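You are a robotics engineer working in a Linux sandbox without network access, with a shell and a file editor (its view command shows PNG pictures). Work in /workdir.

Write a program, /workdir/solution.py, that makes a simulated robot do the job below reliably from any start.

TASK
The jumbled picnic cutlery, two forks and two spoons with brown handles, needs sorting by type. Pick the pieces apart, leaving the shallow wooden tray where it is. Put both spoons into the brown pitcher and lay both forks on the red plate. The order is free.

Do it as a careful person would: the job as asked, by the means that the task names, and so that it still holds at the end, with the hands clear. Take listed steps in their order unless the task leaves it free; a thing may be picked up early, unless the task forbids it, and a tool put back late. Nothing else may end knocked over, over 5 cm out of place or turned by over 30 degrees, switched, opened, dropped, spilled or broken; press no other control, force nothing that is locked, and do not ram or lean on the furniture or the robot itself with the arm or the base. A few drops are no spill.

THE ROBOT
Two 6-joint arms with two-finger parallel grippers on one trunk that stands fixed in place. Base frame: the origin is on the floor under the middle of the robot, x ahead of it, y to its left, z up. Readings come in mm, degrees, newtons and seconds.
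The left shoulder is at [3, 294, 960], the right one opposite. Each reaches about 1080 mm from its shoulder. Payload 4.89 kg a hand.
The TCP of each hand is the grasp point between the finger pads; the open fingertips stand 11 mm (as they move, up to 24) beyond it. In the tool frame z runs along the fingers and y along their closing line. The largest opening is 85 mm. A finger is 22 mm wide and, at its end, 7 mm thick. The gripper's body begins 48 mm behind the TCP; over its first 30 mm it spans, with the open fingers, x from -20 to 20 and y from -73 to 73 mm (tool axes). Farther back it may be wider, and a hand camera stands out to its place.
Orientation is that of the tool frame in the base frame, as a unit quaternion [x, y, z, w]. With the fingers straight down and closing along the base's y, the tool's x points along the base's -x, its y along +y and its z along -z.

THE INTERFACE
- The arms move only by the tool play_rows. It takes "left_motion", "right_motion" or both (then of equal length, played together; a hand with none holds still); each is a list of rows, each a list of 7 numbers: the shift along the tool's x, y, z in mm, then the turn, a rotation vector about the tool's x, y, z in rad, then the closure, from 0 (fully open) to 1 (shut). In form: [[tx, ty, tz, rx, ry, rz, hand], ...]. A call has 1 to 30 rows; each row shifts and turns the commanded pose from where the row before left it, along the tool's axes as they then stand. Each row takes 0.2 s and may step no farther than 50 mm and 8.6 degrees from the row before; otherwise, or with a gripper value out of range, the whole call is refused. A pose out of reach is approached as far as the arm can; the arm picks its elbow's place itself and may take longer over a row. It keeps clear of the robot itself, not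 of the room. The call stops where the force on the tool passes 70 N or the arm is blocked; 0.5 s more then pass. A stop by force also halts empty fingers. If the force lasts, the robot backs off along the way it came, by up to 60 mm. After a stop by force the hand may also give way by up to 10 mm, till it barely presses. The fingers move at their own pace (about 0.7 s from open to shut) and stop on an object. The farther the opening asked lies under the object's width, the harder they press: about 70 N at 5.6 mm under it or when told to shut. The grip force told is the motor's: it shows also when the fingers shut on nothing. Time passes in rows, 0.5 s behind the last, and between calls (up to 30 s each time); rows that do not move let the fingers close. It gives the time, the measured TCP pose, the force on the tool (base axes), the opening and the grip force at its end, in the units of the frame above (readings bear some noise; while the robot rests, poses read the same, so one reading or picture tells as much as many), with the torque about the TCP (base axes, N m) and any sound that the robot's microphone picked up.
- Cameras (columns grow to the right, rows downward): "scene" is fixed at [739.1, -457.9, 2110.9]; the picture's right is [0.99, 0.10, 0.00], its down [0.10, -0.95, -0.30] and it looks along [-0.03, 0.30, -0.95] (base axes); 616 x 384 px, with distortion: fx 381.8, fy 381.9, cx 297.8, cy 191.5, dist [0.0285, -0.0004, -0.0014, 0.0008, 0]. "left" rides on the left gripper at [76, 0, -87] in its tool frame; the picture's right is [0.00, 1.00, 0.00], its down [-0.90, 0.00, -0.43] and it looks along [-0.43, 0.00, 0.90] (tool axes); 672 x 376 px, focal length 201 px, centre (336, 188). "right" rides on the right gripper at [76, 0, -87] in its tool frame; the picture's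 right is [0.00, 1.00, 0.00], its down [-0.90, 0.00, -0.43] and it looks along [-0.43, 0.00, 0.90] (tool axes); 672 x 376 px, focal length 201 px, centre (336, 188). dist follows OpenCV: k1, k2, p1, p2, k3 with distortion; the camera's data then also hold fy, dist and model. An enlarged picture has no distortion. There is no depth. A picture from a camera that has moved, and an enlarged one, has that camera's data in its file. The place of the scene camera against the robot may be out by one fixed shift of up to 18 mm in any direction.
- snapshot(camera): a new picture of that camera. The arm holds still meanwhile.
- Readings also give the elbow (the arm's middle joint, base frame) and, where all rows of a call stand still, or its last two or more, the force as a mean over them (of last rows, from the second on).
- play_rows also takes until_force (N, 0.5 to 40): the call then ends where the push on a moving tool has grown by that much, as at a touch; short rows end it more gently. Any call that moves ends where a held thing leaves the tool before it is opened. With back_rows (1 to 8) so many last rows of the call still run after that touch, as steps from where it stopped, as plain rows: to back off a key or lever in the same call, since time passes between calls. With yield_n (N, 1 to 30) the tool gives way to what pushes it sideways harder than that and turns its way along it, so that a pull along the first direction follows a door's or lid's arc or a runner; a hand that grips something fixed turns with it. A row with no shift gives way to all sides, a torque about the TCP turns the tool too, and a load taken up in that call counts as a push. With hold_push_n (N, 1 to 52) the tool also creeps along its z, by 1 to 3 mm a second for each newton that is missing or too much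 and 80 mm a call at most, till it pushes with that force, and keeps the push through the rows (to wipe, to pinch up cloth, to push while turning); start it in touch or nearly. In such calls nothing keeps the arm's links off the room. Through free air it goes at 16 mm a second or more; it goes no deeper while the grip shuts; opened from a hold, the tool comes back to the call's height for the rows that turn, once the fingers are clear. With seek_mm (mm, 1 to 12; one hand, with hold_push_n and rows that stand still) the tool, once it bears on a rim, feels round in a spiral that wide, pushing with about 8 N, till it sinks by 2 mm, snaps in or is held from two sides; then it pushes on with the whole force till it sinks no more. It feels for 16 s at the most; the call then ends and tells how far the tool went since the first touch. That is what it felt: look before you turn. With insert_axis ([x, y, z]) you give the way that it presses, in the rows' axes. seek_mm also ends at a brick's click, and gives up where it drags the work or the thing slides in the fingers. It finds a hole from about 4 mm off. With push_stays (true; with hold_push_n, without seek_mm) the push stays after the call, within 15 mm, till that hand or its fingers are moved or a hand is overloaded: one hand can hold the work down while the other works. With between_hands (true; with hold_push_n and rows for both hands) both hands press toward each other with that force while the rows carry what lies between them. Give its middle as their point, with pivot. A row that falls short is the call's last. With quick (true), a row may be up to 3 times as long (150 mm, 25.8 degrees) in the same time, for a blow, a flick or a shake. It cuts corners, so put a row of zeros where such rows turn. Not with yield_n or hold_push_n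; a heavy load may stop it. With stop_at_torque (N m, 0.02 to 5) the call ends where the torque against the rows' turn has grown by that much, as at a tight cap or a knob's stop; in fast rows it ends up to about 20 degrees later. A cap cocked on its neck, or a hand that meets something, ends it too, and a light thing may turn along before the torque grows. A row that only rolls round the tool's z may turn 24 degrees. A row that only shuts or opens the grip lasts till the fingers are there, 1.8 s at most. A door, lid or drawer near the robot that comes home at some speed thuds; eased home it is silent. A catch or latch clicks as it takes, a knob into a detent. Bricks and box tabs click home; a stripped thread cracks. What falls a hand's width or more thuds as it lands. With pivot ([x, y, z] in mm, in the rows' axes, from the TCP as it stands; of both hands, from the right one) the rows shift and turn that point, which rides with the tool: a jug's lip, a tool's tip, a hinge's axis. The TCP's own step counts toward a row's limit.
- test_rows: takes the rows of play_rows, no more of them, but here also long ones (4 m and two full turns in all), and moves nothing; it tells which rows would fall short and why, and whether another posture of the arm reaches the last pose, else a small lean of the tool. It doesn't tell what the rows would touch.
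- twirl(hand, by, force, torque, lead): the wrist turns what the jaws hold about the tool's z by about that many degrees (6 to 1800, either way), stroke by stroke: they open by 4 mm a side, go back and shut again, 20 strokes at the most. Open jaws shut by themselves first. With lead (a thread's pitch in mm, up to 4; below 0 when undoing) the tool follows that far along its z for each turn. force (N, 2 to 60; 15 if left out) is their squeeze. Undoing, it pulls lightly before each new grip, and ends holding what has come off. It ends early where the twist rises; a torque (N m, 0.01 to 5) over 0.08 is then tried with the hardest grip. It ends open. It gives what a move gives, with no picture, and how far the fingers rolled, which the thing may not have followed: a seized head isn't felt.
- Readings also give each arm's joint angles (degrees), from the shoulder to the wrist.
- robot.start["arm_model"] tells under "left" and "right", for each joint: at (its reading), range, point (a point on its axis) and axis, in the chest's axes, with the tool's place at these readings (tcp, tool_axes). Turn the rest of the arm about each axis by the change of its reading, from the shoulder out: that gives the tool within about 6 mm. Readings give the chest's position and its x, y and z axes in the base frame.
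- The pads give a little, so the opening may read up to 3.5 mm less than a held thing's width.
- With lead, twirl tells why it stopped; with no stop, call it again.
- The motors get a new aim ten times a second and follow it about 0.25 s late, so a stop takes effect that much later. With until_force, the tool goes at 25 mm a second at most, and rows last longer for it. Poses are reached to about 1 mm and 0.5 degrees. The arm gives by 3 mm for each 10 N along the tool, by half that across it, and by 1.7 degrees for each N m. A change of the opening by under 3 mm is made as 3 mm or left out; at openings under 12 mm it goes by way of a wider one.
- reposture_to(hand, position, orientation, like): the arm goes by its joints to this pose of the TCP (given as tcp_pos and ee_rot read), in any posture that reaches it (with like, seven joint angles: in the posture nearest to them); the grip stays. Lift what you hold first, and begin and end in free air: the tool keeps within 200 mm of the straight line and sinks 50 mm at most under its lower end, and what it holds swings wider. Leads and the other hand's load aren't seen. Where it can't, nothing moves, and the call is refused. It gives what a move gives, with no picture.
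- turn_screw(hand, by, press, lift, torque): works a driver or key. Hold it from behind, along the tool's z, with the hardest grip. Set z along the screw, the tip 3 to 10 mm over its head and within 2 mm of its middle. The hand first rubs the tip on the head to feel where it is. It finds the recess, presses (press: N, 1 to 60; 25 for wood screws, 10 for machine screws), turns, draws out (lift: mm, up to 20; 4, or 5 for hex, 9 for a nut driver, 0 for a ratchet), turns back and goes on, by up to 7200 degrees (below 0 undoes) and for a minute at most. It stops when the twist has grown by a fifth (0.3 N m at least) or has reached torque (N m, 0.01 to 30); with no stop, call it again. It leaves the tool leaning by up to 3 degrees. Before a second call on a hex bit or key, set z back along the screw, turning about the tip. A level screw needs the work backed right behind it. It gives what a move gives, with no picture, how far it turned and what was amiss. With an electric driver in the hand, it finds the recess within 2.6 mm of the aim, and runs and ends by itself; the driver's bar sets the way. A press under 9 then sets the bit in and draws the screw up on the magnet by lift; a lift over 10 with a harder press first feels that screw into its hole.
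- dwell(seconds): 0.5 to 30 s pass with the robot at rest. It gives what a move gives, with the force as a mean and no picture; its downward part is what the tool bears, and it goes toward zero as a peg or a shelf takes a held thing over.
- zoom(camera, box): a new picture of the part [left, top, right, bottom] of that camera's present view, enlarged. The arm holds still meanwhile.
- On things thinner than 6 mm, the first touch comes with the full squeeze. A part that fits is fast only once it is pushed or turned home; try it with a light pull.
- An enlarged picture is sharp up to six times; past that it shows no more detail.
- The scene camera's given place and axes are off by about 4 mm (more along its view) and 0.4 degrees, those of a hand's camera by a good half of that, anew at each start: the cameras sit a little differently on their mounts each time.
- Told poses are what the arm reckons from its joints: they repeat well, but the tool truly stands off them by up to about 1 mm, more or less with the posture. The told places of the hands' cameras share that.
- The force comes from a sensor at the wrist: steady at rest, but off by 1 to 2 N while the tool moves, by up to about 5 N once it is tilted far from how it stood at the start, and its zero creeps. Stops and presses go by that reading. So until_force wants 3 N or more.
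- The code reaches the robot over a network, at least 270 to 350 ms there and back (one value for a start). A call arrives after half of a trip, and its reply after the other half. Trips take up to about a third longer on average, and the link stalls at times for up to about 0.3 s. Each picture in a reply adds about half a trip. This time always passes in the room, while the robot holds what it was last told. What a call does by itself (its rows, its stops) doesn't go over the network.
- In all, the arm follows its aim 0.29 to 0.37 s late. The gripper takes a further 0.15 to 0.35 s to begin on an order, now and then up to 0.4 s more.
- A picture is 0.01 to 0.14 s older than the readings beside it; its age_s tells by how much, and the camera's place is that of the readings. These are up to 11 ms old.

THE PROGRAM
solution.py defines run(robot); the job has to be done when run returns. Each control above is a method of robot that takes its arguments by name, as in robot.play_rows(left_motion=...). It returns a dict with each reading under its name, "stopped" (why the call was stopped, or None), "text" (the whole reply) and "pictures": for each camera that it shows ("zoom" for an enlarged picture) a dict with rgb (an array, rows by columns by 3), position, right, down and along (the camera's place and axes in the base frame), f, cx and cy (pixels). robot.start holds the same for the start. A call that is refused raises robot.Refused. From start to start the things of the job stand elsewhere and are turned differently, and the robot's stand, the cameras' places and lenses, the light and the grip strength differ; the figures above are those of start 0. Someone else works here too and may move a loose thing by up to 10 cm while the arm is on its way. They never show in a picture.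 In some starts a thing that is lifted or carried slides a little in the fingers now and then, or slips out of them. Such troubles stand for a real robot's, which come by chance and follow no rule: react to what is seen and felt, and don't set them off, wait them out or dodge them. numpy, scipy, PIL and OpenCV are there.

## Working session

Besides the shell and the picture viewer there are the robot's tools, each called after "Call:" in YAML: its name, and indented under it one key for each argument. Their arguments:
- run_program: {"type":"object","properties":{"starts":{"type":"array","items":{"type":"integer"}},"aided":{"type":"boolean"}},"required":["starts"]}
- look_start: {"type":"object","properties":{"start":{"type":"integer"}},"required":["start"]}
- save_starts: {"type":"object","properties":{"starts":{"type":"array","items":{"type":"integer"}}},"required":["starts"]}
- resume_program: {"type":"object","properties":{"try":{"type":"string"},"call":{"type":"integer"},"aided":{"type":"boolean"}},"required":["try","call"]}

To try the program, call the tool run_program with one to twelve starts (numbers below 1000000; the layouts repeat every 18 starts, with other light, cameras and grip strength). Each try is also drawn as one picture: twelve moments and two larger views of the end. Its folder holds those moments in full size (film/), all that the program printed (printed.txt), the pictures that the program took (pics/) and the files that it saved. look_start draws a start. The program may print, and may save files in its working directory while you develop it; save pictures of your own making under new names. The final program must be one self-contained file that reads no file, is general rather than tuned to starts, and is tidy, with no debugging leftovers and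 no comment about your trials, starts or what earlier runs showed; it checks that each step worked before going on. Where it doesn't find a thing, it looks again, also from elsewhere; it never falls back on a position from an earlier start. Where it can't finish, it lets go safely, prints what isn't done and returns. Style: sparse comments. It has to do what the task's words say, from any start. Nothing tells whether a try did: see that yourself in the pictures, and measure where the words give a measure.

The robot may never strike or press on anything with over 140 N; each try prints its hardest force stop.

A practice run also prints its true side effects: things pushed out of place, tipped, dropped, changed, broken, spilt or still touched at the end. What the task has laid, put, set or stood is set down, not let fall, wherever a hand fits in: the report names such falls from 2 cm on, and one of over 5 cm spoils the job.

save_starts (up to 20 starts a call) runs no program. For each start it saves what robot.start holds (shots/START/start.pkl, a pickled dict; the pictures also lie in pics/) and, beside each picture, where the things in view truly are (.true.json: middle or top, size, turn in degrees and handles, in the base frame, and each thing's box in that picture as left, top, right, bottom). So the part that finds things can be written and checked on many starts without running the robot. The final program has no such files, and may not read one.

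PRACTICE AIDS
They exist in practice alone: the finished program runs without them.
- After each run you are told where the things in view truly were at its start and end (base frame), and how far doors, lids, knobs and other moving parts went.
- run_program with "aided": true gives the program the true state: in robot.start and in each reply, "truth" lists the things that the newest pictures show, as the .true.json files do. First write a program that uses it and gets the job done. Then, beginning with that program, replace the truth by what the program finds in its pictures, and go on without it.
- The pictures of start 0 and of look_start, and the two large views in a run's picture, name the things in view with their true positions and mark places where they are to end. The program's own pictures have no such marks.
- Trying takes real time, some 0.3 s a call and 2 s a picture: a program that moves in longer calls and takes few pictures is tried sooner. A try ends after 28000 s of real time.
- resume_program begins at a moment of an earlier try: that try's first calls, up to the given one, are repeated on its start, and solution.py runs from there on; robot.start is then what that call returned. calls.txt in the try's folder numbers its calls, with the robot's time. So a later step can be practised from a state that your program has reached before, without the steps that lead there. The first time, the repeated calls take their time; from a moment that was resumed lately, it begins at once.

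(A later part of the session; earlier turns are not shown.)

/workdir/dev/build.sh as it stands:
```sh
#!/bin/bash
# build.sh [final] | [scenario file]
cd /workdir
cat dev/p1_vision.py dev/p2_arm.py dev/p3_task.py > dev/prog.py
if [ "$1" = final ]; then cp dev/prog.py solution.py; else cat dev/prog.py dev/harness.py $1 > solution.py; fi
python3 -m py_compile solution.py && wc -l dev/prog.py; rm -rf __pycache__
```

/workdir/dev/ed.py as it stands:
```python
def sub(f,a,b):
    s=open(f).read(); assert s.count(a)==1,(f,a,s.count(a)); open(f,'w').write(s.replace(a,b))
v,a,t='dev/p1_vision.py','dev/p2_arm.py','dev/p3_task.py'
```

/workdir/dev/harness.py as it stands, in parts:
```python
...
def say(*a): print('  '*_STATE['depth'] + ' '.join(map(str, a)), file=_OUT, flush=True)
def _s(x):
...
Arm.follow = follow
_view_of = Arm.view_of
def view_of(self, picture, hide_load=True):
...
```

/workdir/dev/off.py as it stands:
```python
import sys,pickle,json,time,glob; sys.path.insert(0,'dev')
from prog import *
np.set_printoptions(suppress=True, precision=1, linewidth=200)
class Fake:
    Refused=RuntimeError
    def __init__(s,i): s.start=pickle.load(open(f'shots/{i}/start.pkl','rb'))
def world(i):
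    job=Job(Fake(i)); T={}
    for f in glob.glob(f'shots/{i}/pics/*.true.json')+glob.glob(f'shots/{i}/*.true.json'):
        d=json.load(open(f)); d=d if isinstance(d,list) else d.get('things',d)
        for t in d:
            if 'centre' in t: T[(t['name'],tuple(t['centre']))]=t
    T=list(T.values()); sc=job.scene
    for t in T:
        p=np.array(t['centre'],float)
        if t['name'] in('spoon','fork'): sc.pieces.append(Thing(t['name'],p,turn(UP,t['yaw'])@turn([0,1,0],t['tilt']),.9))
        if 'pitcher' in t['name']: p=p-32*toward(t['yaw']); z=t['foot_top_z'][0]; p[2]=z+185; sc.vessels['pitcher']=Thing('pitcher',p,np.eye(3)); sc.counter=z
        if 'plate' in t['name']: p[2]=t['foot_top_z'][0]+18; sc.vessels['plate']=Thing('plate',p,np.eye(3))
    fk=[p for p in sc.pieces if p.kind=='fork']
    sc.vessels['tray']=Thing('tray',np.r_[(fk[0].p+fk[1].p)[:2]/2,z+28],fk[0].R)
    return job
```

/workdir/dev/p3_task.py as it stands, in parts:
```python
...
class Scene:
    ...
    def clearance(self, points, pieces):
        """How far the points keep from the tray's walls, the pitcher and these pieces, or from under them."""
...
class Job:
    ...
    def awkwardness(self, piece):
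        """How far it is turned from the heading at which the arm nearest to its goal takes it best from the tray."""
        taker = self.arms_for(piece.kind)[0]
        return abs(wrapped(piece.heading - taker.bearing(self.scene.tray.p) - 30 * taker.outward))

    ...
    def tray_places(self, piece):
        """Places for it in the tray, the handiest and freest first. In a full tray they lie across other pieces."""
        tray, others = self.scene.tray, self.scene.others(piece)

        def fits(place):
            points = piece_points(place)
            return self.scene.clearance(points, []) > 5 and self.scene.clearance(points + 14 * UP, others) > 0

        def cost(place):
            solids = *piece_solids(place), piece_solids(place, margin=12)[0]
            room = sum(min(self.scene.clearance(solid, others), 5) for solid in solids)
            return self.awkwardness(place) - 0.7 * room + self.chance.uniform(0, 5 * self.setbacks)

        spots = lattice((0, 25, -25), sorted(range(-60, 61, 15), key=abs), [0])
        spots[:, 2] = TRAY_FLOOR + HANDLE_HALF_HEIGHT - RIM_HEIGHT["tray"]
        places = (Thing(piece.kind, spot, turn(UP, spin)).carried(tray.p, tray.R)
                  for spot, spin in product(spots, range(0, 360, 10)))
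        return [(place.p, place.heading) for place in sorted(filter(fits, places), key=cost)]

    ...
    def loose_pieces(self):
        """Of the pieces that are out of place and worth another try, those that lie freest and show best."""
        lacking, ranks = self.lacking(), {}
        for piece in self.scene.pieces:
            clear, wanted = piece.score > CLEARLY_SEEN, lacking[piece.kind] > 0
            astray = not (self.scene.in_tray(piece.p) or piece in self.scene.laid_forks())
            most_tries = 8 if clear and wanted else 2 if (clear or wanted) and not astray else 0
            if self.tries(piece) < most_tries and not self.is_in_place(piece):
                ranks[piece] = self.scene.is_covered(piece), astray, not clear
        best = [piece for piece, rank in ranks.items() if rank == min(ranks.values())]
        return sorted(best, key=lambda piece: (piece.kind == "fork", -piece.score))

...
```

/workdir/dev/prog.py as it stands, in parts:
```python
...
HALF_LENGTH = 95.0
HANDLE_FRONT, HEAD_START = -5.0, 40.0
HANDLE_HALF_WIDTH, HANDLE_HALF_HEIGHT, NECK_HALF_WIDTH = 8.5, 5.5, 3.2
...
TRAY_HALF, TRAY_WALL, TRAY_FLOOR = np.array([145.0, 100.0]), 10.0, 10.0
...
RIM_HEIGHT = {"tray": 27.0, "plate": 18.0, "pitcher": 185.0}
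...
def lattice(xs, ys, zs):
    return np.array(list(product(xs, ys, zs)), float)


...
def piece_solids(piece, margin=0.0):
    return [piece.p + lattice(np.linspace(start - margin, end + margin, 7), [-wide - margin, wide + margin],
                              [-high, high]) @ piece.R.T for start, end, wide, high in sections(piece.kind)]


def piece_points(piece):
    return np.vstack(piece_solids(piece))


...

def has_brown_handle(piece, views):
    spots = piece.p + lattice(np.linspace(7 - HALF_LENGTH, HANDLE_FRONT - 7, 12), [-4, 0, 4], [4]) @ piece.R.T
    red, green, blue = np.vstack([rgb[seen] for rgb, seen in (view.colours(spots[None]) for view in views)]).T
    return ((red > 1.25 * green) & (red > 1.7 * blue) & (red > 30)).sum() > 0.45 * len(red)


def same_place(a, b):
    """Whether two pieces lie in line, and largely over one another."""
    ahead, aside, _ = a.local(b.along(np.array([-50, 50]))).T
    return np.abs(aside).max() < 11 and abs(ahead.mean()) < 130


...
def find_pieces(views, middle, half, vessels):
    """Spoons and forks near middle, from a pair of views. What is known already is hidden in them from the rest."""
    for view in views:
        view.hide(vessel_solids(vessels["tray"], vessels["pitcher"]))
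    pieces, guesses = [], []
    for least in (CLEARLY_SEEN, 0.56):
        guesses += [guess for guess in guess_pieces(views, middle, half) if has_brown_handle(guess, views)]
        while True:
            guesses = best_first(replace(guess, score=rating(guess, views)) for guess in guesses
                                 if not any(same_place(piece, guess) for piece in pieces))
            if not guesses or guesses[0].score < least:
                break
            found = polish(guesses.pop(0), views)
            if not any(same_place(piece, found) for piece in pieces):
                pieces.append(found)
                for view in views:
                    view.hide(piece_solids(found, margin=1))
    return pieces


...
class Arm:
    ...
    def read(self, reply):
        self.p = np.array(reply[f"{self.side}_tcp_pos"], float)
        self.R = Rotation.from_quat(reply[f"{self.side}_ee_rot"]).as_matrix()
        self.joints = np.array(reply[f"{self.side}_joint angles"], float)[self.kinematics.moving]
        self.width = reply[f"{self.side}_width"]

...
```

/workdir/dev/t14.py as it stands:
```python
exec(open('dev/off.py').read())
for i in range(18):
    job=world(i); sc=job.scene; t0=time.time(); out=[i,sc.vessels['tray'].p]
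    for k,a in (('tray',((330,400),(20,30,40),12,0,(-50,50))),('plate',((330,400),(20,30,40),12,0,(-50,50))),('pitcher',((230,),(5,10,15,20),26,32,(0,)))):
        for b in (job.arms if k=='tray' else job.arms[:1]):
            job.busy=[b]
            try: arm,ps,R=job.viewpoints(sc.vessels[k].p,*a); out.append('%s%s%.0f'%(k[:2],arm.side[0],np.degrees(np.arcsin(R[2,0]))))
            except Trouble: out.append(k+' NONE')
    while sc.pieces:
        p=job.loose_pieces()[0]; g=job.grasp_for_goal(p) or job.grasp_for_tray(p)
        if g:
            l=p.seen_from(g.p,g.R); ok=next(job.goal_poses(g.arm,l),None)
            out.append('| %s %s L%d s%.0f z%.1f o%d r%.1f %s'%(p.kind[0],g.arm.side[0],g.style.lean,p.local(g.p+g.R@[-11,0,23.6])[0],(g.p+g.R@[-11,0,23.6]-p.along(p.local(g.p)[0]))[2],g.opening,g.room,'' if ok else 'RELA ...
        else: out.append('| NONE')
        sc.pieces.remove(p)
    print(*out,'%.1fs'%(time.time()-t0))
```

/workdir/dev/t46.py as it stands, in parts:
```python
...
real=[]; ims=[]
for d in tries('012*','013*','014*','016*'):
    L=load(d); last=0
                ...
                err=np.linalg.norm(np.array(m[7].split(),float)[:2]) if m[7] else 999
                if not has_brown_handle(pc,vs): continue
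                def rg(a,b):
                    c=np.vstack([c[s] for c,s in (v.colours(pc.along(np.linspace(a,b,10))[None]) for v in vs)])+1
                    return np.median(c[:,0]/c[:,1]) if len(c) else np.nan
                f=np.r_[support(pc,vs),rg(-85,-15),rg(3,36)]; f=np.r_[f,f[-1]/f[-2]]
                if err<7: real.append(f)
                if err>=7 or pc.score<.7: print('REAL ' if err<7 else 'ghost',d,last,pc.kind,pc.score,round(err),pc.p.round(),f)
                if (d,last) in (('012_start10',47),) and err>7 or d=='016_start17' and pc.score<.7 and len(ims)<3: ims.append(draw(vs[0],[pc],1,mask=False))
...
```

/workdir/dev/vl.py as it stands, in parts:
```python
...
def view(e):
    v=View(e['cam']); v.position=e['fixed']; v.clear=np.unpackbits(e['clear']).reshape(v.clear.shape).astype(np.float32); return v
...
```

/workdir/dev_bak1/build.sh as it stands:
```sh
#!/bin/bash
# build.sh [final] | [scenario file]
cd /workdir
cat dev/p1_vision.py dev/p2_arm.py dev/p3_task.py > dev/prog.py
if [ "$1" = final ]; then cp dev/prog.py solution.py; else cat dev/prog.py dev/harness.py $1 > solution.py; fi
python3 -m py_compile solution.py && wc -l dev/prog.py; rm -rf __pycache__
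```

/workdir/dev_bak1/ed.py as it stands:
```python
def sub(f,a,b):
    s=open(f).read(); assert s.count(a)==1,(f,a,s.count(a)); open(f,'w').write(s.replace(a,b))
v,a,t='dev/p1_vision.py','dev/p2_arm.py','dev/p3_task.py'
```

```bash
cd /workdir && python3 - <<'E'
exec(open('dev/ed.py').read())
sub(t,'''            solids = *piece_solids(place), piece_solids(place, margin=12)[0]
            room = sum(min(self.scene.clearance(solid, others), 5) for solid in solids)
            return self.awkwardness(place) - 0.7 * room + self.chance.uniform(0, 5 * self.setbacks)
''','''            grip = place.p + lattice([-85, -70, -55], [-19, -12, 12, 19], [0]) @ place.R.T
            lying, gripping = (min(self.scene.clearance(points, others), 5) for points in (piece_points(place), grip))
            return self.awkwardness(place) - lying - 3 * gripping + self.chance.uniform(0, 3 + 5 * self.setbacks)
''')
sub(t,'''        spots = lattice((0, 25, -25), sorted(range(-60, 61, 15), key=abs), [0])
        spots[:, 2] = TRAY_FLOOR + HANDLE_HALF_HEIGHT - RIM_HEIGHT["tray"]
''','''        spots = lattice([-25, 0, 25], range(-60, 61, 15), [TRAY_FLOOR + HANDLE_HALF_HEIGHT - RIM_HEIGHT["tray"]])
''')
E
dev/build.sh; (timeout 550 python3 dev/t47.py 2 36 > /tmp/b.txt 2>&1 &) ; timeout 550 python3 dev/t47.py 1 36 | grep -v '^ok.*] [0-9]* goal' | cut -c1-150; sleep 20; grep -v '^ok' /tmp/b.txt
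```

```text
1362 dev/prog.py
ok 0 [ 10. -76.  13.] 166 relay r0/0 h-3 [25.  0.] up13 goal l45/0 r4.3 2s
ok 3 [-45. -54.  10.] 201 relay l12/0 h3 [25.  0.] up10 goal l45/0 r4.6 1s
ok 5 [ 2. 40. 14.] 192 relay l-12/0 h19 [-25. -15.] up7 goal l45/0 r3.4 1s
ok 6 [ 18. -76.  14.] 170 relay l-24/0 h19 [-25.  30.] up9 goal l45/0 r4.1 1s
ok 7 [-37.  31.   3.] 158 relay l0/0 h3 [25.  0.] up13 goal l45/0 r4.6 1s
ok 8 [45. 25.  7.] 159 relay l-12/0 h6 [-25. -30.] up7 goal l45/0 r2.1 1s
ok 10 [33. -7. 13.] 169 relay l0/0 h-5 [-25. -45.] up7 goal l45/0 r3.5 1s
ok 11 [-10. -21.  -1.] 155 relay l0/0 h6 [25. -0.] up13 goal l45/0 r3.6 1s
ok 12 [-73.   1.  12.] 115 relay l12/0 h-1 [25. -0.] up10 goal l45/0 r4.5 3s
ok 13 [-41.  56.   5.] 164 relay l0/0 h13 [-25.  15.] up10 goal l45/0 r6.7 1s
ok 14 [-38. -17.  13.] 196 relay l25/0 h-4 [-25. -45.] up7 goal l45/0 r3.8 1s
ok 15 [-24.   1.   5.] 159 relay l0/0 h5 [-25.  15.] up14 goal l45/0 r6.8 1s
ok 16 [61. 21.  8.] 217 relay l12/0 h5 [25. -0.] up10 goal l45/0 r4.2 1s
FAIL 17 [-26.  -4.   3.] 176 relay l-24/0 h-134 [-25.  15.] up9 drag[-13.  -4.] drag[10. 10.] drag[-13.  -4.] 19s
ok 0 [ 12. -18.   9.] 118 relay r12/0 h-3 [ 25. -30.] up8 goal l45/0 r1.4 2s
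ok 1 [-62.   6.  12.] 105 relay l12/0 h-1 [25.  0.] up10 goal l45/0 r4.0 1s
ok 4 [-15.  12.  -6.] 190 relay l0/0 h-1 [25. -0.] up13 goal l45/0 r4.5 1s
ok 5 [-50. -16.  12.] 221 relay l12/0 h-1 [ -0. -30.] up10 relay l25/0 h-11 [-25. -45.] up7 goal l45/0 r3.7 1s
ok 6 [ 61. -37.   8.] 210 relay r0/0 h-11 [-25. -45.] up7 goal l45/0 r4.0 2s
ok 7 [-1.  4.  5.] 123 relay l-12/0 h23 [-25. -15.] up7 goal l45/0 r3.4 1s
ok 8 [83.  2.  7.] 132 relay l-24/0 h26 [-25.  30.] up7 goal l45/0 r4.7 1s
ok 10 [-24.  28.  13.] 224 relay l25/0 h-5 [-25. -45.] up7 goal l45/0 r3.5 1s
ok 11 [-29.   7.  10.] 113 relay l25/0 h6 [25. -0.] up10 goal l45/0 r3.7 3s
ok 12 [-23.  18.  -4.] 184 relay l0/0 h-1 [25. -0.] up13 goal l45/0 r4.5 1s
ok 13 [-80.  -4.  12.] 125 relay l0/0 h13 [-25.  15.] up10 goal l45/0 r6.7 1s
ok 14 [63. -5.  2.] 138 relay l0/0 h6 [25. -0.] up13 goal l45/0 r4.6 1s
ok 15 [-20. -24.  -2.] 201 relay l0/0 h5 [-25. -30.] up11 goal l45/0 r3.4 1s
ok 16 [-12. -13.   6.] 237 relay l25/0 h-5 [-25. -45.] up9 goal l45/0 r3.3 1s
FAIL 17 [-38.   2.  11.] 244 drag[  7. -90.] drag[  7. -90.] relay r-24/0 h-144 [  0. -15.] up5 drag[-11.  -8.] 14s
34 of 36
FAIL 13 [25. 31. 12.] 213 drag[ 30. -46.] drag[-14.  -1.] drag[12.  8.] drag[  8. -12.] 17s
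FAIL 17 [ -6. -26.  10.] 195 relay l38/180 h146 [  0. -15.] up5 drag[-13.  -6.] drag[14. -1.] drag[13.  6.] 17s
34 of 36
```

```bash
cd /workdir && sed -i "s/if err>=7 or pc.score<.7: print/if err>=7 or pc.score<.7 or f[-1]>.78: print/; s/tries('012\*','013\*','014\*','016\*')/tries('012*','013*','014*','016*')/" dev/t46.py && timeout 570 python3 dev/t46.py | cut -c1-150 | tail -60
```

```text
ghost 013_start1 93 spoon 0.74 13 [985. 162. 916.] [0.75 0.53 0.88 0.88 1.71 1.32 0.77]
ghost 013_start1 230 spoon 0.59 19 [978. 162. 920.] [0.45 0.45 0.86 0.28 1.29 1.37 1.06]
ghost 013_start1 275 spoon 0.6 19 [978. 161. 920.] [0.45 0.4  0.86 0.45 1.28 1.37 1.07]
ghost 013_start3 27 spoon 0.73 378 [ 783. -108.  904.] [0.4  0.64 0.62 0.56 1.85 1.48 0.8 ]
ghost 013_start3 37 spoon 0.78 379 [ 782. -108.  906.] [0.37 0.65 0.65 0.62 1.87 1.51 0.8 ]
REAL  013_start5 3 fork 0.9 1 [788. -12. 897.] [0.78 0.77 0.89 0.69 1.47 1.16 0.79]
REAL  013_start5 3 fork 0.83 1 [786. -83. 899.] [0.79 0.73 0.78 0.59 1.5  1.17 0.78]
REAL  013_start5 14 fork 0.87 1 [787. -13. 902.] [0.74 0.78 0.84 0.66 1.5  1.17 0.78]
ghost 013_start6 12 fork 0.65 8 [ 754. -102.  911.] [0.42 0.85 0.77 0.57 1.52 1.29 0.85]
REAL  014_start0 3 fork 0.78 1 [824. -67. 906.] [0.66 0.8  0.84 0.62 1.65 1.3  0.79]
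REAL  014_start0 3 fork 0.69 6 [ 815. -133.  926.] [0.73 0.69 0.66 0.6  1.72 1.31 0.76]
REAL  014_start0 8 spoon 0.69 3 [741. -12. 926.] [0.73 0.97 0.6  0.9  1.64 1.08 0.66]
REAL  014_start0 10 fork 0.66 1 [ 819. -135.  910.] [0.77 0.64 0.65 0.67 1.66 1.33 0.8 ]
REAL  014_start1 81 spoon 0.68 3 [999. 144. 912.] [0.64 0.86 0.66 0.71 1.64 1.22 0.75]
REAL  014_start1 150 spoon 0.61 2 [997. 144. 918.] [0.74 0.88 0.49 0.74 1.69 1.23 0.73]
REAL  014_start1 185 spoon 0.69 1 [998. 143. 916.] [0.63 0.84 0.64 0.83 1.64 1.22 0.74]
ghost 014_start1 191 fork 0.6 261 [1135. -111.  904.] [0.59 0.61 0.64 0.61 1.53 1.43 0.94]
REAL  014_start5 3 fork 0.9 1 [788. -11. 899.] [0.81 0.76 0.88 0.68 1.47 1.17 0.79]
REAL  014_start5 14 fork 0.86 1 [787. -13. 899.] [0.72 0.77 0.87 0.67 1.49 1.17 0.78]
ghost 016_start1 8 spoon 0.62 21 [827. 110. 911.] [0.9  0.78 0.68 0.94 1.7  1.25 0.73]
REAL  016_start1 10 fork 0.89 4 [826.  42. 913.] [0.85 0.51 0.93 0.9  1.71 1.47 0.86]
REAL  016_start1 10 fork 0.6 2 [825. 111. 914.] [0.87 0.73 0.26 0.67 1.68 1.21 0.72]
REAL  016_start1 20 spoon 0.74 1 [832.  88. 917.] [0.82 0.43 0.96 0.71 1.71 1.55 0.91]
ghost 016_start1 27 spoon 0.62 27 [827. 116. 912.] [0.77 0.86 0.38 0.74 1.68 1.36 0.81]
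ghost 016_start1 38 spoon 0.68 26 [826. 115. 913.] [0.79 0.8  0.35 0.79 1.69 1.34 0.79]
REAL  016_start13 42 spoon 0.67 1 [854.  37. 917.] [0.85 0.99 0.98 0.73 1.96 1.38 0.7 ]
ghost 016_start13 86 fork 0.58 286 [842.  44. 932.] [0.7  0.93 0.35 0.58 1.87 1.57 0.84]
ghost 016_start13 182 fork 0.7 265 [1172. -129.  906.] [0.87 0.68 0.71 0.67 1.84 1.71 0.93]
ghost 016_start13 210 fork 0.7 261 [1168. -128.  911.] [0.86 0.68 0.8  0.64 1.85 1.71 0.92]
REAL  016_start17 8 fork 0.6 1 [900.  56. 903.] [0.78 0.5  0.78 0.42 1.75 1.34 0.77]
REAL  016_start17 77 fork 0.63 1 [ 935. -113.  897.] [0.87 0.77 0.62 0.57 1.92 1.43 0.74]
REAL  016_start17 79 fork 0.61 3 [ 933. -114.  898.] [0.79 0.85 0.69 0.52 1.95 1.43 0.73]
REAL  016_start17 89 fork 0.64 3 [ 932. -111.  905.] [0.83 0.85 0.63 0.55 1.98 1.38 0.7 ]
REAL  016_start17 198 fork 0.86 2 [ 995. -272.  907.] [0.91 0.99 0.98 0.81 1.86 1.53 0.82]
REAL  016_start17 198 fork 0.63 0 [ 935. -112.  895.] [0.88 0.71 0.64 0.57 1.91 1.48 0.77]
REAL  016_start5 3 fork 0.87 1 [787. -12. 902.] [0.75 0.8  0.87 0.68 1.48 1.17 0.79]
REAL  016_start5 3 fork 0.82 2 [788. -82. 897.] [0.8  0.73 0.8  0.62 1.49 1.17 0.79]
REAL  016_start5 8 fork 0.82 3 [788. -84. 894.] [0.8  0.6  0.89 0.79 1.56 1.28 0.82]
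REAL  016_start5 8 fork 0.73 3 [788.  -9. 896.] [0.73 0.49 0.39 0.5  1.52 1.2  0.79]
REAL  016_start5 12 fork 0.77 1 [786. -81. 897.] [0.83 0.54 0.9  0.84 1.53 1.27 0.83]
ghost 016_start5 12 spoon 0.57 9 [787.  -9. 892.] [0.83 0.67 0.3  0.73 1.5  1.18 0.79]
REAL  016_start5 20 fork 0.93 1 [788. -12. 900.] [0.89 0.75 0.53 0.64 1.49 1.17 0.79]
REAL  016_start5 38 fork 0.81 1 [ 821. -174.  888.] [0.96 0.42 0.79 0.71 1.54 1.27 0.82]
REAL  016_start5 46 spoon 0.83 1 [ 891. -399.  913.] [0.96 0.98 0.96 0.67 1.53 1.22 0.8 ]
REAL  016_start5 48 fork 0.85 0 [ 820. -174.  890.] [0.96 0.82 0.83 0.86 1.54 1.22 0.79]
REAL  016_start5 56 spoon 0.78 2 [ 892. -399.  911.] [0.95 0.98 0.96 0.58 1.53 1.22 0.8 ]
REAL  016_start8 8 spoon 0.9 0 [823.  19. 912.] [0.87 0.46 0.98 0.88 1.75 1.54 0.88]
ghost 016_start8 8 spoon 0.71 31 [803.  43. 911.] [0.81 0.68 0.3  0.7  1.82 1.36 0.75]
REAL  016_start8 13 spoon 0.8 3 [825.  20. 904.] [0.79 0.42 0.98 0.74 1.71 1.48 0.87]
ghost 016_start8 13 spoon 0.69 29 [804.  43. 906.] [0.84 0.77 0.28 0.63 1.79 1.32 0.74]
REAL  016_start9 8 fork 0.78 4 [749. -29. 889.] [0.8  0.54 0.71 0.49 1.74 1.41 0.81]
REAL  016_start9 21 spoon 0.67 3 [750.   6. 896.] [0.88 0.73 0.76 0.51 1.72 1.34 0.78]
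804
[[0.47 0.42 0.26 0.42 1.47 1.08 0.61]
 [0.59 0.54 0.6  0.49 1.49 1.09 0.63]
 [0.71 0.72 0.68 0.59 1.54 1.13 0.65]
 [0.86 0.97 0.95 0.86 1.75 1.25 0.71]
 [0.98 1.   0.99 0.96 1.99 1.39 0.77]
 [0.99 1.   1.   0.98 2.1  1.43 0.81]
 [0.99 1.   1.   0.99 2.22 1.55 0.91]]
```

```bash
cd /workdir && sed -e "s/def rg(a,b):/def rg(a,b,q=50):/; s/np.median(c\[:,0\]\/c\[:,1\])/np.percentile(c[:,0]\/c[:,1],q)/; s/rg(3,36)\]/rg(3,36,25)]/; s/if err>=7 or pc.score<.7 or f\[-1\]>.78/if f[-1]>.79/" dev/t46.py > dev/t48.py && timeout 570 python3 dev/t48.py | cut -c1-150 | tail -40
```

```text
ghost 012_start10 37 fork 0.6 209 [1055. -150.  897.] [0.73 0.57 0.68 0.56 1.66 1.51 0.91]
ghost 012_start10 47 fork 0.65 176 [1057. -149.  894.] [0.77 0.63 0.63 0.63 1.65 1.51 0.92]
ghost 013_start1 19 spoon 0.58 12 [984. 165. 912.] [0.45 0.44 0.92 0.18 1.3  1.34 1.03]
ghost 013_start1 41 spoon 0.56 13 [983. 165. 913.] [0.42 0.46 0.88 0.19 1.3  1.34 1.03]
ghost 013_start1 79 spoon 0.57 14 [982. 165. 914.] [0.46 0.38 0.9  0.17 1.3  1.35 1.04]
ghost 013_start1 83 spoon 0.59 18 [980. 162. 918.] [0.44 0.46 0.88 0.2  1.3  1.35 1.04]
ghost 013_start1 86 spoon 0.59 18 [979. 162. 920.] [0.45 0.51 0.87 0.26 1.3  1.34 1.03]
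ghost 013_start1 230 spoon 0.59 19 [978. 162. 920.] [0.45 0.45 0.86 0.28 1.29 1.34 1.04]
ghost 013_start1 275 spoon 0.6 19 [978. 161. 920.] [0.45 0.4  0.86 0.45 1.28 1.36 1.06]
ghost 013_start3 27 spoon 0.73 378 [ 783. -108.  904.] [0.4  0.64 0.62 0.56 1.85 1.47 0.79]
ghost 013_start3 37 spoon 0.78 379 [ 782. -108.  906.] [0.37 0.65 0.65 0.62 1.87 1.49 0.8 ]
ghost 013_start6 12 fork 0.65 8 [ 754. -102.  911.] [0.42 0.85 0.77 0.57 1.52 1.28 0.84]
ghost 014_start1 191 fork 0.6 261 [1135. -111.  904.] [0.59 0.61 0.64 0.61 1.53 1.43 0.93]
ghost 016_start1 27 spoon 0.62 27 [827. 116. 912.] [0.77 0.86 0.38 0.74 1.68 1.35 0.81]
ghost 016_start13 182 fork 0.7 265 [1172. -129.  906.] [0.87 0.68 0.71 0.67 1.84 1.71 0.93]
ghost 016_start13 210 fork 0.7 261 [1168. -128.  911.] [0.86 0.68 0.8  0.64 1.85 1.7  0.92]
REAL  016_start5 46 spoon 0.83 1 [ 891. -399.  913.] [0.96 0.98 0.96 0.67 1.53 1.21 0.79]
804
[[0.47 0.42 0.26 0.42 1.47 0.99 0.54]
 [0.59 0.54 0.6  0.49 1.49 1.   0.56]
 [0.71 0.72 0.68 0.59 1.54 1.03 0.6 ]
 [0.86 0.97 0.95 0.86 1.75 1.23 0.7 ]
 [0.98 1.   0.99 0.96 1.99 1.37 0.76]
 [0.99 1.   1.   0.98 2.1  1.39 0.78]
 [0.99 1.   1.   0.99 2.22 1.43 0.79]]
```

```bash
cd /workdir && python3 - <<'E'
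exec(open('dev/ed.py').read())
s=open(v).read(); i=s.index('def has_brown_handle'); j=s.index('def same_place')
open(v,'w').write(s[:i]+'''def has_cutlery_colours(piece, views):
    """The handle is brown and the neck, where it shows, is greyer."""
    def colours(start, end, half_width, height):
        spots = piece.p + lattice(np.linspace(start + 7, end - 7, 12), [-half_width, 0, half_width], [height]) @ piece.R.T
        return np.vstack([rgb[seen] for rgb, seen in (view.colours(spots[None]) for view in views)]).T + 0.1

    (red, green, blue), neck = colours(-HALF_LENGTH, HANDLE_FRONT, 4, 4), colours(HANDLE_FRONT, HEAD_START, 2, 1)
    if ((red > 1.25 * green) & (red > 1.7 * blue) & (red > 30)).sum() <= 0.45 * len(red):
        return False
    return neck.shape[1] < 18 or np.percentile(neck[0] / neck[1], 25) < 0.86 * np.median(red / green)


'''+s[j:])
sub(v,'has_brown_handle(guess','has_cutlery_colours(guess')
sub(v,'''    def colours(start, end, half_width, height):
        spots = piece.p + lattice(np.linspace(start + 7, end - 7, 12), [-half_width, 0, half_width], [height]) @ piece.R.T''','''    def colours(start, end, aside, over):
        spots = piece.p + lattice(np.linspace(start + 7, end - 7, 12), [-aside, 0, aside], [over]) @ piece.R.T''')
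E
dev/build.sh; sed -e "s/if not has_brown_handle(pc,vs): continue/okc=has_cutlery_colours(pc,vs)/; s/if f\[-1\]>.79: print(/if (err<7)!=okc: print(okc,/" dev/t48.py > dev/t49.py; (timeout 570 python3 dev/t35.py '012*' > /tmp/c.txt 2>&1 &); timeout 570 python3 dev/t49.py | cut -c1-150 | tail -40
```

```text
1368 dev/prog.py
True ghost 013_start1 93 spoon 0.74 13 [985. 162. 916.] [0.75 0.53 0.88 0.88 1.71 1.31 0.76]
True ghost 013_start3 27 spoon 0.73 378 [ 783. -108.  904.] [0.4  0.64 0.62 0.56 1.85 1.47 0.79]
True ghost 013_start3 37 spoon 0.78 379 [ 782. -108.  906.] [0.37 0.65 0.65 0.62 1.87 1.49 0.8 ]
True ghost 013_start6 12 fork 0.65 8 [ 754. -102.  911.] [0.42 0.85 0.77 0.57 1.52 1.28 0.84]
True ghost 016_start1 8 spoon 0.62 21 [827. 110. 911.] [0.9  0.78 0.68 0.94 1.7  1.2  0.71]
True ghost 016_start1 27 spoon 0.62 27 [827. 116. 912.] [0.77 0.86 0.38 0.74 1.68 1.35 0.81]
True ghost 016_start1 38 spoon 0.68 26 [826. 115. 913.] [0.79 0.8  0.35 0.79 1.69 1.32 0.78]
True ghost 016_start13 86 fork 0.58 286 [842.  44. 932.] [0.7  0.93 0.35 0.58 1.87 1.45 0.78]
True ghost 016_start5 12 spoon 0.57 9 [787.  -9. 892.] [0.83 0.67 0.3  0.73 1.5  1.15 0.77]
True ghost 016_start8 8 spoon 0.71 31 [803.  43. 911.] [0.81 0.68 0.3  0.7  1.82 1.31 0.72]
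True ghost 016_start8 13 spoon 0.69 29 [804.  43. 906.] [0.84 0.77 0.28 0.63 1.79 1.28 0.71]
804
[[0.47 0.42 0.26 0.42 1.47 0.99 0.54]
 [0.59 0.54 0.6  0.49 1.49 1.   0.56]
 [0.71 0.72 0.68 0.59 1.54 1.03 0.6 ]
 [0.86 0.97 0.95 0.86 1.75 1.23 0.7 ]
 [0.98 1.   0.99 0.96 1.99 1.37 0.76]
 [0.99 1.   1.   0.98 2.1  1.39 0.78]
 [0.99 1.   1.   0.99 2.22 1.43 0.79]]
```

```bash
cd /workdir && python3 - <<'E'
exec(open('dev/ed.py').read())
sub(t,"2 if (clear or wanted) and not astray else 0","2 if wanted or (clear and not astray) else 0")
E
dev/build.sh dev/s_fault.py; timeout 500 python3 dev/t14.py | cut -c1-230; sleep 60; wc -l /tmp/c.txt; grep -E 'GHOST|MISS' /tmp/c.txt
```

```text
1368 dev/prog.py
0 [ 822. -101.  920.] trl32 trr32 plr32 pil27 | s l L45 s-75 z-9.7 o30 r3.5  | s l L45 s-68 z-7.2 o26 r3.5  | f r L25 s-28 z-4.5 o30 r28.4  | f r L25 s-28 z-4.5 o30 r28.4  0.3s
1 [824.  74. 927.] trl32 trr32 pll32 pil27 | s l L45 s-75 z-9.7 o30 r3.5  | s l L45 s-68 z-7.2 o26 r3.5  | f r L25 s-28 z-4.5 o30 r28.4  | f r L25 s-28 z-4.5 o30 r28.4  0.3s
2 [747. -20. 917.] trl32 trr32 plr32 pil27 | s l L45 s-68 z-7.2 o30 r4.2  | s l L45 s-68 z-7.2 o26 r3.6  | f r L25 s-28 z-4.5 o30 r28.3  | f r L25 s-28 z-4.5 o30 r28.3  0.3s
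3 [752.  30. 920.] trl32 trr32 plr32 pil27 | s l L45 s-68 z-7.2 o30 r4.2  | s l L45 s-68 z-7.2 o26 r3.6  | f r L25 s-28 z-4.5 o30 r28.3  | f r L25 s-28 z-4.5 o30 r28.3  0.3s
4 [763.   2. 912.] trl32 trr32 plr32 pil27 | s l L45 s-68 z-7.2 o30 r4.1  | s l L45 s-68 z-7.2 o23 r4.0  | f r L25 s-28 z-4.5 o30 r28.3  | f r L25 s-28 z-4.5 o30 r28.3  0.3s
5 [786.5 -47.  913. ] trl32 trr32 plr32 pil27 | s l L45 s-68 z-7.2 o30 r4.2  | s l L45 s-68 z-7.2 o26 r3.7  | f r L25 s-28 z-4.5 o30 r28.3  | f r L25 s-28 z-4.5 o30 r28.3  0.3s
6 [757.5 -73.  922. ] trl32 trr32 plr32 pil27 | s l L45 s-68 z-7.2 o30 r4.0  | s l L45 s-68 z-7.2 o26 r3.7  | f r L25 s-28 z-4.5 o30 r28.3  | f r L25 s-28 z-4.5 o30 r28.3  0.3s
7 [825.  16. 919.] trl32 trr32 plr32 pil27 | s l L45 s-68 z-7.2 o30 r4.0  | s l L45 s-68 z-7.2 o26 r3.6  | f r L25 s-28 z-4.5 o30 r28.3  | f r L25 s-28 z-4.5 o30 r28.3  0.3s
8 [808.5   8.  920. ] trl32 trr32 plr32 pil27 | s l L45 s-68 z-7.2 o30 r4.2  | s l L45 s-68 z-7.2 o26 r3.4  | f r L25 s-28 z-4.5 o30 r28.1  | f r L25 s-28 z-4.5 o30 r28.1  0.3s
9 [743.   8. 909.] trl32 trr32 plr32 pil27 | s l L45 s-68 z-7.2 o30 r4.2  | s l L45 s-68 z-7.2 o26 r3.4  | f r L25 s-28 z-4.5 o30 r28.2  | f r L25 s-28 z-4.5 o30 r28.2  0.3s
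10 [734.   2. 912.] trl32 trr32 plr32 pil27 | s l L45 s-68 z-7.2 o30 r4.0  | s l L45 s-68 z-7.2 o26 r3.4  | f r L25 s-28 z-4.5 o30 r28.2  | f r L25 s-28 z-4.5 o30 r28.2  0.3s
11 [751.5  94.5 919. ] trl32 trr32 pll32 pil27 | s l L45 s-75 z-9.7 o30 r4.8  | s l L45 s-68 z-7.2 o26 r3.5  | f r L25 s-28 z-4.5 o30 r28.7  | f r L25 s-28 z-4.5 o30 r28.7  0.3s
12 [793.5   1.  915. ] trl32 trr32 plr32 pil27 | s l L45 s-68 z-7.2 o30 r4.0  | s l L45 s-68 z-7.2 o23 r4.0  | f r L25 s-28 z-4.5 o30 r28.3  | f r L25 s-28 z-4.5 o30 r28.3  0.3s
13 [850.5  30.  927. ] trl32 trr32 plr32 pil27 | s l L45 s-68 z-7.2 o30 r4.0  | s l L45 s-68 z-7.2 o26 r3.6  | f r L25 s-28 z-4.5 o30 r28.3  | f r L25 s-28 z-4.5 o30 r28.3  0.3s
14 [735.5  80.  911. ] trl32 trr32 pll32 pil27 | s l L45 s-68 z-7.2 o30 r4.0  | s l L45 s-68 z-7.2 o26 r3.4  | f r L25 s-28 z-4.5 o30 r28.1  | f r L25 s-28 z-4.5 o30 r28.1  0.3s
15 [807.5  41.  909. ] trl32 trr32 pll32 pil27 | s l L45 s-68 z-7.2 o30 r4.0  | s l L45 s-68 z-7.2 o26 r4.1  | f r L25 s-28 z-4.5 o30 r28.3  | f r L25 s-28 z-4.5 o30 r28.3  0.3s
16 [743.5  66.5 913. ] trl32 trr32 pll32 pil27 | s l L45 s-68 z-7.2 o30 r4.2  | s l L45 s-68 z-7.2 o23 r4.3  | f r L25 s-28 z-4.5 o30 r28.6  | f r L25 s-28 z-4.5 o30 r28.6  0.3s
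17 [904.   20.5 917. ] trl32 trr32 plr32 pil31 | s l L45 s-68 z-7.2 o30 r4.0  | s l L45 s-68 z-7.2 o26 r3.9  | f r L25 s-28 z-4.5 o30 r28.6  | f r L25 s-28 z-4.5 o30 r28.6  0.4s
0 /tmp/c.txt
```

```bash
cd /workdir && python3 - <<'E'
s=open('dev/harness.py').read()
s=s.replace("_view_of = Arm.view_of","""_wr = Arm.within_reach
def within_reach(self, p, R):
    r = _wr(self, p, R)
    if np.linalg.norm(r[0] - p) > 1: say('PULL', self.side, _s(p), '%.0f' % np.linalg.norm(r[0] - p))
    return r
Arm.within_reach = within_reach
_view_of = Arm.view_of""",1)
open('dev/harness.py','w').write(s)
E
dev/build.sh dev/s_fault.py; sleep 200; wc -l /tmp/c.txt; grep -E 'GHOST|MISS' /tmp/c.txt; pgrep -f t35
```

```text
1368 dev/prog.py
86 /tmp/c.txt
012_start0 24 GHOST-f0.87(-7) f0.84(-5) MISS-fork
012_start2 13 s0.86(-4) f0.90 GHOST-f0.82(-6) MISS-fork
012_start2 24 f0.86(-4) GHOST-f0.82(-6) MISS-fork
012_start6 13 GHOST-f0.80(-9) s0.77(-4) f0.88 MISS-fork
```

Call:
run_program:
  starts: [13,17,1,8]
  aided: true

```text
start 13: the program ran to its end; ended at 461 s after 207 calls; force stops 0; side effects: none; picture: runs/017_start13/film.png
truly, at the start (base frame, mm): spoon middle [849.0, 64.0, 925.0], turned 27.0 degrees; brown pitcher middle [1023.0, 240.0, 992.0], turned -37.0 degrees; spoon middle [853.0, -5.0, 925.0], turned 28.0 degrees; fork middle [849.0, 65.0, 914.0], turned 3.0 degrees; enamel plate middle [921.0, -252.0, 910.0], turned 90.0 degrees; fork middle [852.0, -5.0, 914.0], turned 3.0 degrees
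truly, at the end (base frame, mm): spoon middle [1002.0, 253.0, 978.0], turned 178.0 degrees; brown pitcher middle [1023.0, 240.0, 992.0], turned -37.0 degrees; spoon middle [1005.0, 271.0, 983.0], turned 177.0 degrees; fork middle [926.0, -229.0, 920.0], turned -13.0 degrees; enamel plate middle [920.0, -252.0, 910.0], turned 90.0 degrees; fork middle [916.0, -273.0, 920.0], turned -14.0 degrees
truly, parts that move: pan cabinet drawer slides from 0 (shut) to 395 (open) mm: 64.3 at the start, 64.3 to 64.3 on the way, 64.3 at the end; front left burner knob turns from 0 (shut) to 160 (open) degrees: 0 at the start, 0 to 0 on the way, 0 at the end; linen cabinet top drawer slides from 0 (shut) to 395 (open) mm: 0 at the start, 0 to 0 on the way, 0 at the end; back left burner knob turns from 0 (shut) to 160 (open) degrees: 0 at the start, 0 to 0 on the way, 0 at the end
Setback: the spoon left the fingers.
Setback: the spoon left the fingers.
Both spoons are in the pitcher and both forks lie on the plate.

start 17: the program ran to its end; ended at 557 s after 238 calls; force stops 0; side effects: camp was pushed out of place; picture: runs/017_start17/film.png
truly, at the start (base frame, mm): spoon middle [900.0, 55.0, 915.0], turned 31.0 degrees; brown pitcher middle [1064.0, 241.0, 982.0], turned -34.0 degrees; spoon middle [908.0, -14.0, 915.0], turned 31.0 degrees; fork middle [900.0, 55.0, 904.0], turned 6.0 degrees; enamel plate middle [1002.0, -250.0, 900.0], turned 95.0 degrees; fork middle [908.0, -14.0, 904.0], turned 6.0 degrees
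truly, at the end (base frame, mm): spoon middle [1040.0, 262.0, 967.0], turned -144.0 degrees; brown pitcher middle [1064.0, 241.0, 982.0], turned -34.0 degrees; spoon middle [1034.0, 255.0, 969.0], turned -41.0 degrees; fork middle [1061.0, -261.0, 911.0], turned -3.0 degrees; enamel plate middle [1057.0, -282.0, 901.0], turned 108.0 degrees; fork middle [1056.0, -302.0, 912.0], turned -3.0 degrees
truly, parts that move: pan cabinet drawer slides from 0 (shut) to 395 (open) mm: 78.9 at the start, 78.9 to 78.9 on the way, 78.9 at the end; front left burner knob turns from 0 (shut) to 160 (open) degrees: 0 at the start, 0 to 0 on the way, 0 at the end; linen cabinet top drawer slides from 0 (shut) to 395 (open) mm: 0 at the start, 0 to 0 on the way, 0 at the end; back left burner knob turns from 0 (shut) to 160 (open) degrees: 0 at the start, 0 to 0 on the way, 0 at the end
Setback: the spoon left the fingers.
Setback: the fork left the fingers.
Setback: a place is out of the right arm's reach.
Setback: a place is out of the right arm's reach.
Both spoons are in the pitcher and both forks lie on the plate.

start 1: the program ran to its end; ended at 390 s after 166 calls; force stops 0; side effects: none; picture: runs/017_start1/film.png
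truly, at the start (base frame, mm): spoon middle [825.0, 108.0, 925.0], turned 23.0 degrees; brown pitcher middle [1011.0, 272.0, 992.0], turned -41.0 degrees; spoon middle [824.0, 39.0, 925.0], turned 24.0 degrees; fork middle [825.0, 109.0, 915.0], turned -1.0 degrees; enamel plate middle [879.0, -201.0, 910.0], turned -179.0 degrees; fork middle [823.0, 39.0, 915.0], turned -1.0 degrees
truly, at the end (base frame, mm): spoon middle [991.0, 289.0, 978.0], turned 176.0 degrees; brown pitcher middle [1011.0, 272.0, 992.0], turned -41.0 degrees; spoon middle [998.0, 307.0, 984.0], turned 176.0 degrees; fork middle [883.0, -180.0, 920.0], turned -10.0 degrees; enamel plate middle [879.0, -201.0, 910.0], turned -179.0 degrees; fork middle [877.0, -223.0, 921.0], turned -10.0 degrees; back left burner knob middle [646.0, -470.0, 912.0], turned to 0.0 degrees (shut 0.0, open 160.0); front left burner knob middle [648.0, -390.0, 912.0], turned to 0.0 degrees (shut 0.0, open 160.0)
truly, parts that move: back left burner knob turns from 0 (shut) to 160 (open) degrees: 0 at the start, 0 to 0 on the way, 0 at the end; front left burner knob turns from 0 (shut) to 160 (open) degrees: 0 at the start, 0 to 0 on the way, 0 at the end; pan cabinet drawer slides from 0 (shut) to 395 (open) mm: 0 at the start, 0 to 0 on the way, 0 at the end; linen cabinet top drawer slides from 0 (shut) to 395 (open) mm: 47.7 at the start, 47.7 to 47.7 on the way, 47.7 at the end
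Setback: the spoon left the fingers.
Both spoons are in the pitcher and both forks lie on the plate.

start 8: the program ran to its end; ended at 907 s after 361 calls; force stops 0; side effects: none; picture: runs/017_start8/film.png
truly, at the start (base frame, mm): spoon middle [805.0, 42.0, 918.0], turned 31.0 degrees; brown pitcher middle [968.0, 228.0, 985.0], turned -34.0 degrees; spoon middle [813.0, -27.0, 918.0], turned 31.0 degrees; fork middle [805.0, 43.0, 907.0], turned 6.0 degrees; enamel plate middle [794.0, -271.0, 903.0], turned -88.0 degrees; fork middle [812.0, -27.0, 907.0], turned 6.0 degrees
truly, at the end (base frame, mm): spoon middle [941.0, 253.0, 976.0], turned -138.0 degrees; brown pitcher middle [973.0, 227.0, 985.0], turned -36.0 degrees; spoon middle [958.0, 240.0, 972.0], turned -143.0 degrees; fork middle [789.0, -291.0, 913.0], turned -14.0 degrees; enamel plate middle [794.0, -271.0, 903.0], turned -88.0 degrees; fork middle [799.0, -248.0, 913.0], turned -14.0 degrees
truly, parts that move: pan cabinet drawer slides from 0 (shut) to 395 (open) mm: 59.4 at the start, 59.4 to 59.4 on the way, 59.4 at the end; front left burner knob turns from 0 (shut) to 160 (open) degrees: 0 at the start, 0 to 0 on the way, 0 at the end; linen cabinet top drawer slides from 0 (shut) to 395 (open) mm: 0 at the start, 0 to 0 on the way, 0 at the end; back left burner knob turns from 0 (shut) to 160 (open) degrees: 0 at the start, 0 to 0 on the way, 0 at the end
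Setback: the spoon left the fingers.
Setback: the fork left the fingers.
Setback: the spoon is not where it was.
Setback: the spoon is not where it was.
Setback: the fingers did not come down on the spoon.
Setback: the fingers did not come down on the spoon.
Setback: there is no room for the fingers beside the spoon.
Setback: the left arm did not get where it was sent.
Both spoons are in the pitcher and both forks lie on the plate.
```

```bash
cd /workdir && grep -v '# pic' runs/017_start17/out.txt | sed -n '/FAULT (.fork/,$p' | cut -c1-210 | head -90; grep -c PULL runs/017*/out.txt; grep -B4 -A1 '!! follow' runs/017_start8/out.txt | cut -c1-200
```

```text
FAULT ('fork', 'drop', 0.5)
= check_load right [17.4 -0.7 30.9] droop 64.4 s0.84 w18.0
> lay_on_plate right t=267
  DROP at [913. -88. 999.]
  !! lay_on_plate Trouble('the fork left the fingers')
> back_off t=273
> inspect [942. -89. 979.] t=275
  = find_pieces [fork[ 944.4 -115.7  891.2] h8.6 p0.0 r-0 s0.93 err[-1. -1. -3.]; fork[907.4 -15.5 902.9] h5.9 p1.2 r1 s0.87 err[-1. -2. -1.]]
> inspect [904.  20. 916.] t=280
  = find_vessel tray tray[903.1  19.2 915.8] h6.2 p0.0 r-0 s0.83
  = find_pieces [fork[ 944.8 -116.7  890.4] h8.8 p0.0 r-1 s0.92 err[-0. -2. -4.]; fork[908.7 -16.1 896.9] h6.1 p-2.3 r0 s0.85 err[ 1. -2. -7.]]
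= grasp_for_goal Grasp(right lean25 side0 p[881. -19. 927.] open30 room28.0)
> pick fork[908.7 -16.1 906.4] h6.1 p-2.3 r0 s0.85 err[ 1. -2.  2.] Grasp(right lean25 side0 p[881. -19. 927.] open30 room28.0) t=288
  = measure fork[907.5 -14.2 903.9] h5.2 p0.1 r-1 s0.93 err[-0. -0. -0.] last [94. 99. 91. 96.] counter 888.5
  ~ follow {'until_force': 4} True off [ 0.9 -0.2  4. ] F [-0.2, 1.2, 0.4]
= check_load right [15.5 -1.  31.3] droop 64.9 s0.86 w18.0
> lay_on_plate right t=311
  = check_load right [16.3 -0.2 31.3] droop 63.6 s0.88 w18.0
  = find_vessel plate plate[1001.6 -250.8  906.5] h-0.0 p0.0 r-0 s0.99 err[-0. -1.  6.]
  ~ follow {'until_force': 3} True off [ 0.2 -0.5 15.8] F [0.7, 0.9, 0.2]
  = find_vessel plate plate[1000.4 -248.8  906.5] h-0.0 p0.0 r-0 s0.94 err[-2.  1.  6.]
  = let_go 
> inspect [1000. -249.  906.] t=328
  = find_vessel plate plate[1000.1 -250.3  906.5] h0.0 p0.0 r-0 s0.98 err[-2. -0.  6.]
  = find_pieces [fork[ 995.7 -273.8  906. ] h-14.9 p-0.4 r-4 s0.93 err[-0. -1. -4.]; fork[ 943.8 -115.5  892.6] h8.4 p0.5 r0 s0.91 err[-1. -0. -1.]]
> inspect [903.  20. 915.] t=334
  = find_vessel tray tray[903.2  19.4 915.5] h6.2 p0.0 r-0 s0.84
  = find_pieces [fork[ 944.3 -116.   891.4] h8.7 p0.3 r-1 s0.91 err[-1. -1. -3.]; fork[ 930.9 -103.   918.3] h5.2 p8.3 r14 s0.70 err[-14.  12.  24.]]
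= grasp_for_goal None
= grasp_for_tray None
> drag fork[ 944.3 -116.   893.7] h8.7 p0.3 r-1 s0.91 err[-1. -1. -0.] t=342
  = measure fork[ 944.9 -114.1  894.2] h8.4 p-0.3 r1 s0.97 err[-0.  1.  0.] last [96. 99. 80. 95.] counter 888.5
  ~ follow {'until_force': 3} True off [-0.1  0.1  6.8] F [-1.8, 0.9, 3.2]
  = way_out [ 56. -71.   0.]
  ~ follow {'hold_push_n': 4} False off [  2.   -1.3 -10.6] F [-1.8, 0.2, 1.9]
> inspect [ 944. -116.  894.] t=387
  PULL right [ 933. -212.  972.] 15
  PULL right [ 930. -207.  976.] 15
  PULL right [ 927. -203.  979.] 15
  PULL right [ 924. -198.  983.] 15
  PULL right [ 921. -194.  986.] 15
  PULL right [ 918. -189.  990.] 15
  PULL right [ 915. -185.  994.] 15
  = find_pieces [fork[ 950.3 -116.8  890.8] h5.2 p0.1 r-1 s0.86 err[-1. -1. -3.]]
> inspect [903.  19. 915.] t=406
  = find_vessel tray tray[903.2  19.4 915.5] h6.2 p0.0 r-0 s0.84
  = find_pieces [fork[ 949.6 -116.7  892.4] h5.0 p0.6 r0 s0.88 err[-1. -1. -2.]]
= grasp_for_goal Grasp(right lean-24 side180 p[ 922. -119.  915.] open30 room12.0)
> pick fork[ 949.6 -116.7  893.5] h5.0 p0.6 r0 s0.88 err[-1. -1. -1.] Grasp(right lean-24 side180 p[ 922. -119.  915.] open30 room12.0) t=414
  = measure fork[ 952.3 -115.6  893.7] h5.1 p0.4 r-0 s0.83 err[ 1.  0. -0.] last [99. 95. 65. 81.] counter 888.5
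  ~ follow {'until_force': 4} False off [-0.3  0.3 -0.2] F [-1.1, 1.5, 0.1]
= check_load right [-12.2   0.1  38.6] droop -64.8 s0.87 w17.7
> lay_on_plate right t=441
  = check_load right [-11.8  -0.4  37.8] droop -64.7 s0.87 w17.7
  = find_vessel plate plate[1057.9 -283.5  906.5] h0.0 p-0.0 r-0 s0.98 err[ 1. -1.  5.]
  > inspect [1058. -283.  906.] t=445
    = find_vessel plate plate[1055.8 -282.   906.5] h0.0 p-0.0 r-0 s0.98 err[-1. -0.  5.]
    = find_pieces [fork[1054.1 -302.4  911.1] h-2.7 p0.1 r-4 s0.88 err[-2. -0. -1.]]
  = check_load right [-10.6  -0.4  36.9] droop -63.2 s0.85 w17.7
  = find_vessel plate plate[1058.4 -283.6  906.5] h0.0 p-0.0 r-0 s0.98 err[ 1. -2.  5.]
  ~ follow {'until_force': 3} True off [ 0.6 -0.3 16. ] F [-0.5, 1.2, 0.3]
  = find_vessel plate plate[1056.4 -283.8  906.5] h-0.0 p-0.0 r-0 s0.98 err[-1. -2.  4.]
  = let_go 
> inspect [1056. -284.  906.] t=480
  = find_vessel plate plate[1055.6 -282.1  906.5] h0.0 p-0.0 r-0 s0.98 err[-1. -0.  5.]
  = find_pieces [fork[1054.6 -303.   908.8] h-2.3 p-0.6 r-4 s0.93 err[-1. -1. -3.]; fork[1060.6 -262.3  907.9] h-2.6 p-1.2 r-0 s0.92 err[-0. -1. -3.]]
> inspect [ 950. -117.  893.] t=490
  = find_pieces [fork[1059.  -261.6  910.9] h-3.6 p0.7 r-3 s0.85 err[-2. -1. -0.]]
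> inspect [903.  19. 915.] t=498
  = find_vessel tray tray[903.3  19.6 915.5] h6.2 p0.0 r-0 s0.83
  = find_pieces []
= grasp_for_goal None
= grasp_for_tray Grasp(right lean-12 side180 p[ 980. -300.  929.] open30 room10.0)
> pick fork[1054.6 -303.   908.8] h-2.3 p-0.6 r-4 s0.93 err[-1. -1. -3.] Grasp(right lean-12 side180 p[ 980. -300.  929.] open30 room10.0) t=506
  !! pick Trouble("a place is out of the right arm's reach")
> back_off t=506
> inspect [1055. -303.  909.] t=511
  = find_vessel plate plate[1055.6 -282.4  906.5] h0.0 p-0.0 r-0 s0.98 err[-1. -0.  5.]
  = find_pieces [fork[1060.  -262.1  910.1] h-3.0 p-0.1 r1 s0.92 err[-1. -1. -1.]; fork[1054.3 -302.8  910.5] h-2.5 p0.2 r-4 s0.92 err[-2. -1. -2.]]
> inspect [903.  20. 915.] t=516
  = find_vessel tray tray[903.2  19.3 915.5] h6.2 p0.0 r-0 s0.83
  = find_pieces []
= grasp_for_goal None
= grasp_for_tray Grasp(right lean-12 side180 p[ 980. -300.  932.] open30 room9.3)
> pick fork[1054.3 -302.8  910.5] h-2.5 p0.2 r-4 s0.92 err[-2. -1. -2.] Grasp(right lean-12 side180 p[ 980. -300.  932.] open30 room9.3) t=525
  !! pick Trouble("a place is out of the right arm's reach")
> back_off t=525
> inspect [1054. -303.  910.] t=530
  = find_vessel plate plate[1055.6 -282.5  906.5] h0.0 p-0.0 r-0 s0.98 err[-1. -0.  5.]
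  = find_pieces [fork[1060.6 -262.1  908.4] h-2.9 p-0.6 r1 s0.93 err[-0. -1. -3.]; fork[1054.9 -303.   908.4] h-2.4 p-0.5 r-5 s0.93 err[-1. -1. -4.]]
runs/017_start1/out.txt:0
runs/017_start13/out.txt:2
runs/017_start17/out.txt:7
runs/017_start8/out.txt:0
  = measure spoon[810.8 275.4 894.5] h99.9 p5.3 r4 s0.81 err[ 1.  0. -2.] last [96. 99. 72. 99.] counter 892.6
  ~ follow {'until_force': 3} True off [-0.1 -0.   7.2] F [1.1, 1.2, 2.1]
  = way_out [-69. -58.   0.]
  ~ follow {'hold_push_n': 4} False off [ 6.2 10.  -0.3] F [3.2, 4.6, 23.1]
  !! follow left to [740. 198. 986.] at [740. 198. 975.] q [  22.   34.   87.  137.  138. -110.] the left arm did not get where it was sent | None
  !! drag Trouble('the left arm did not get where it was sent')
```

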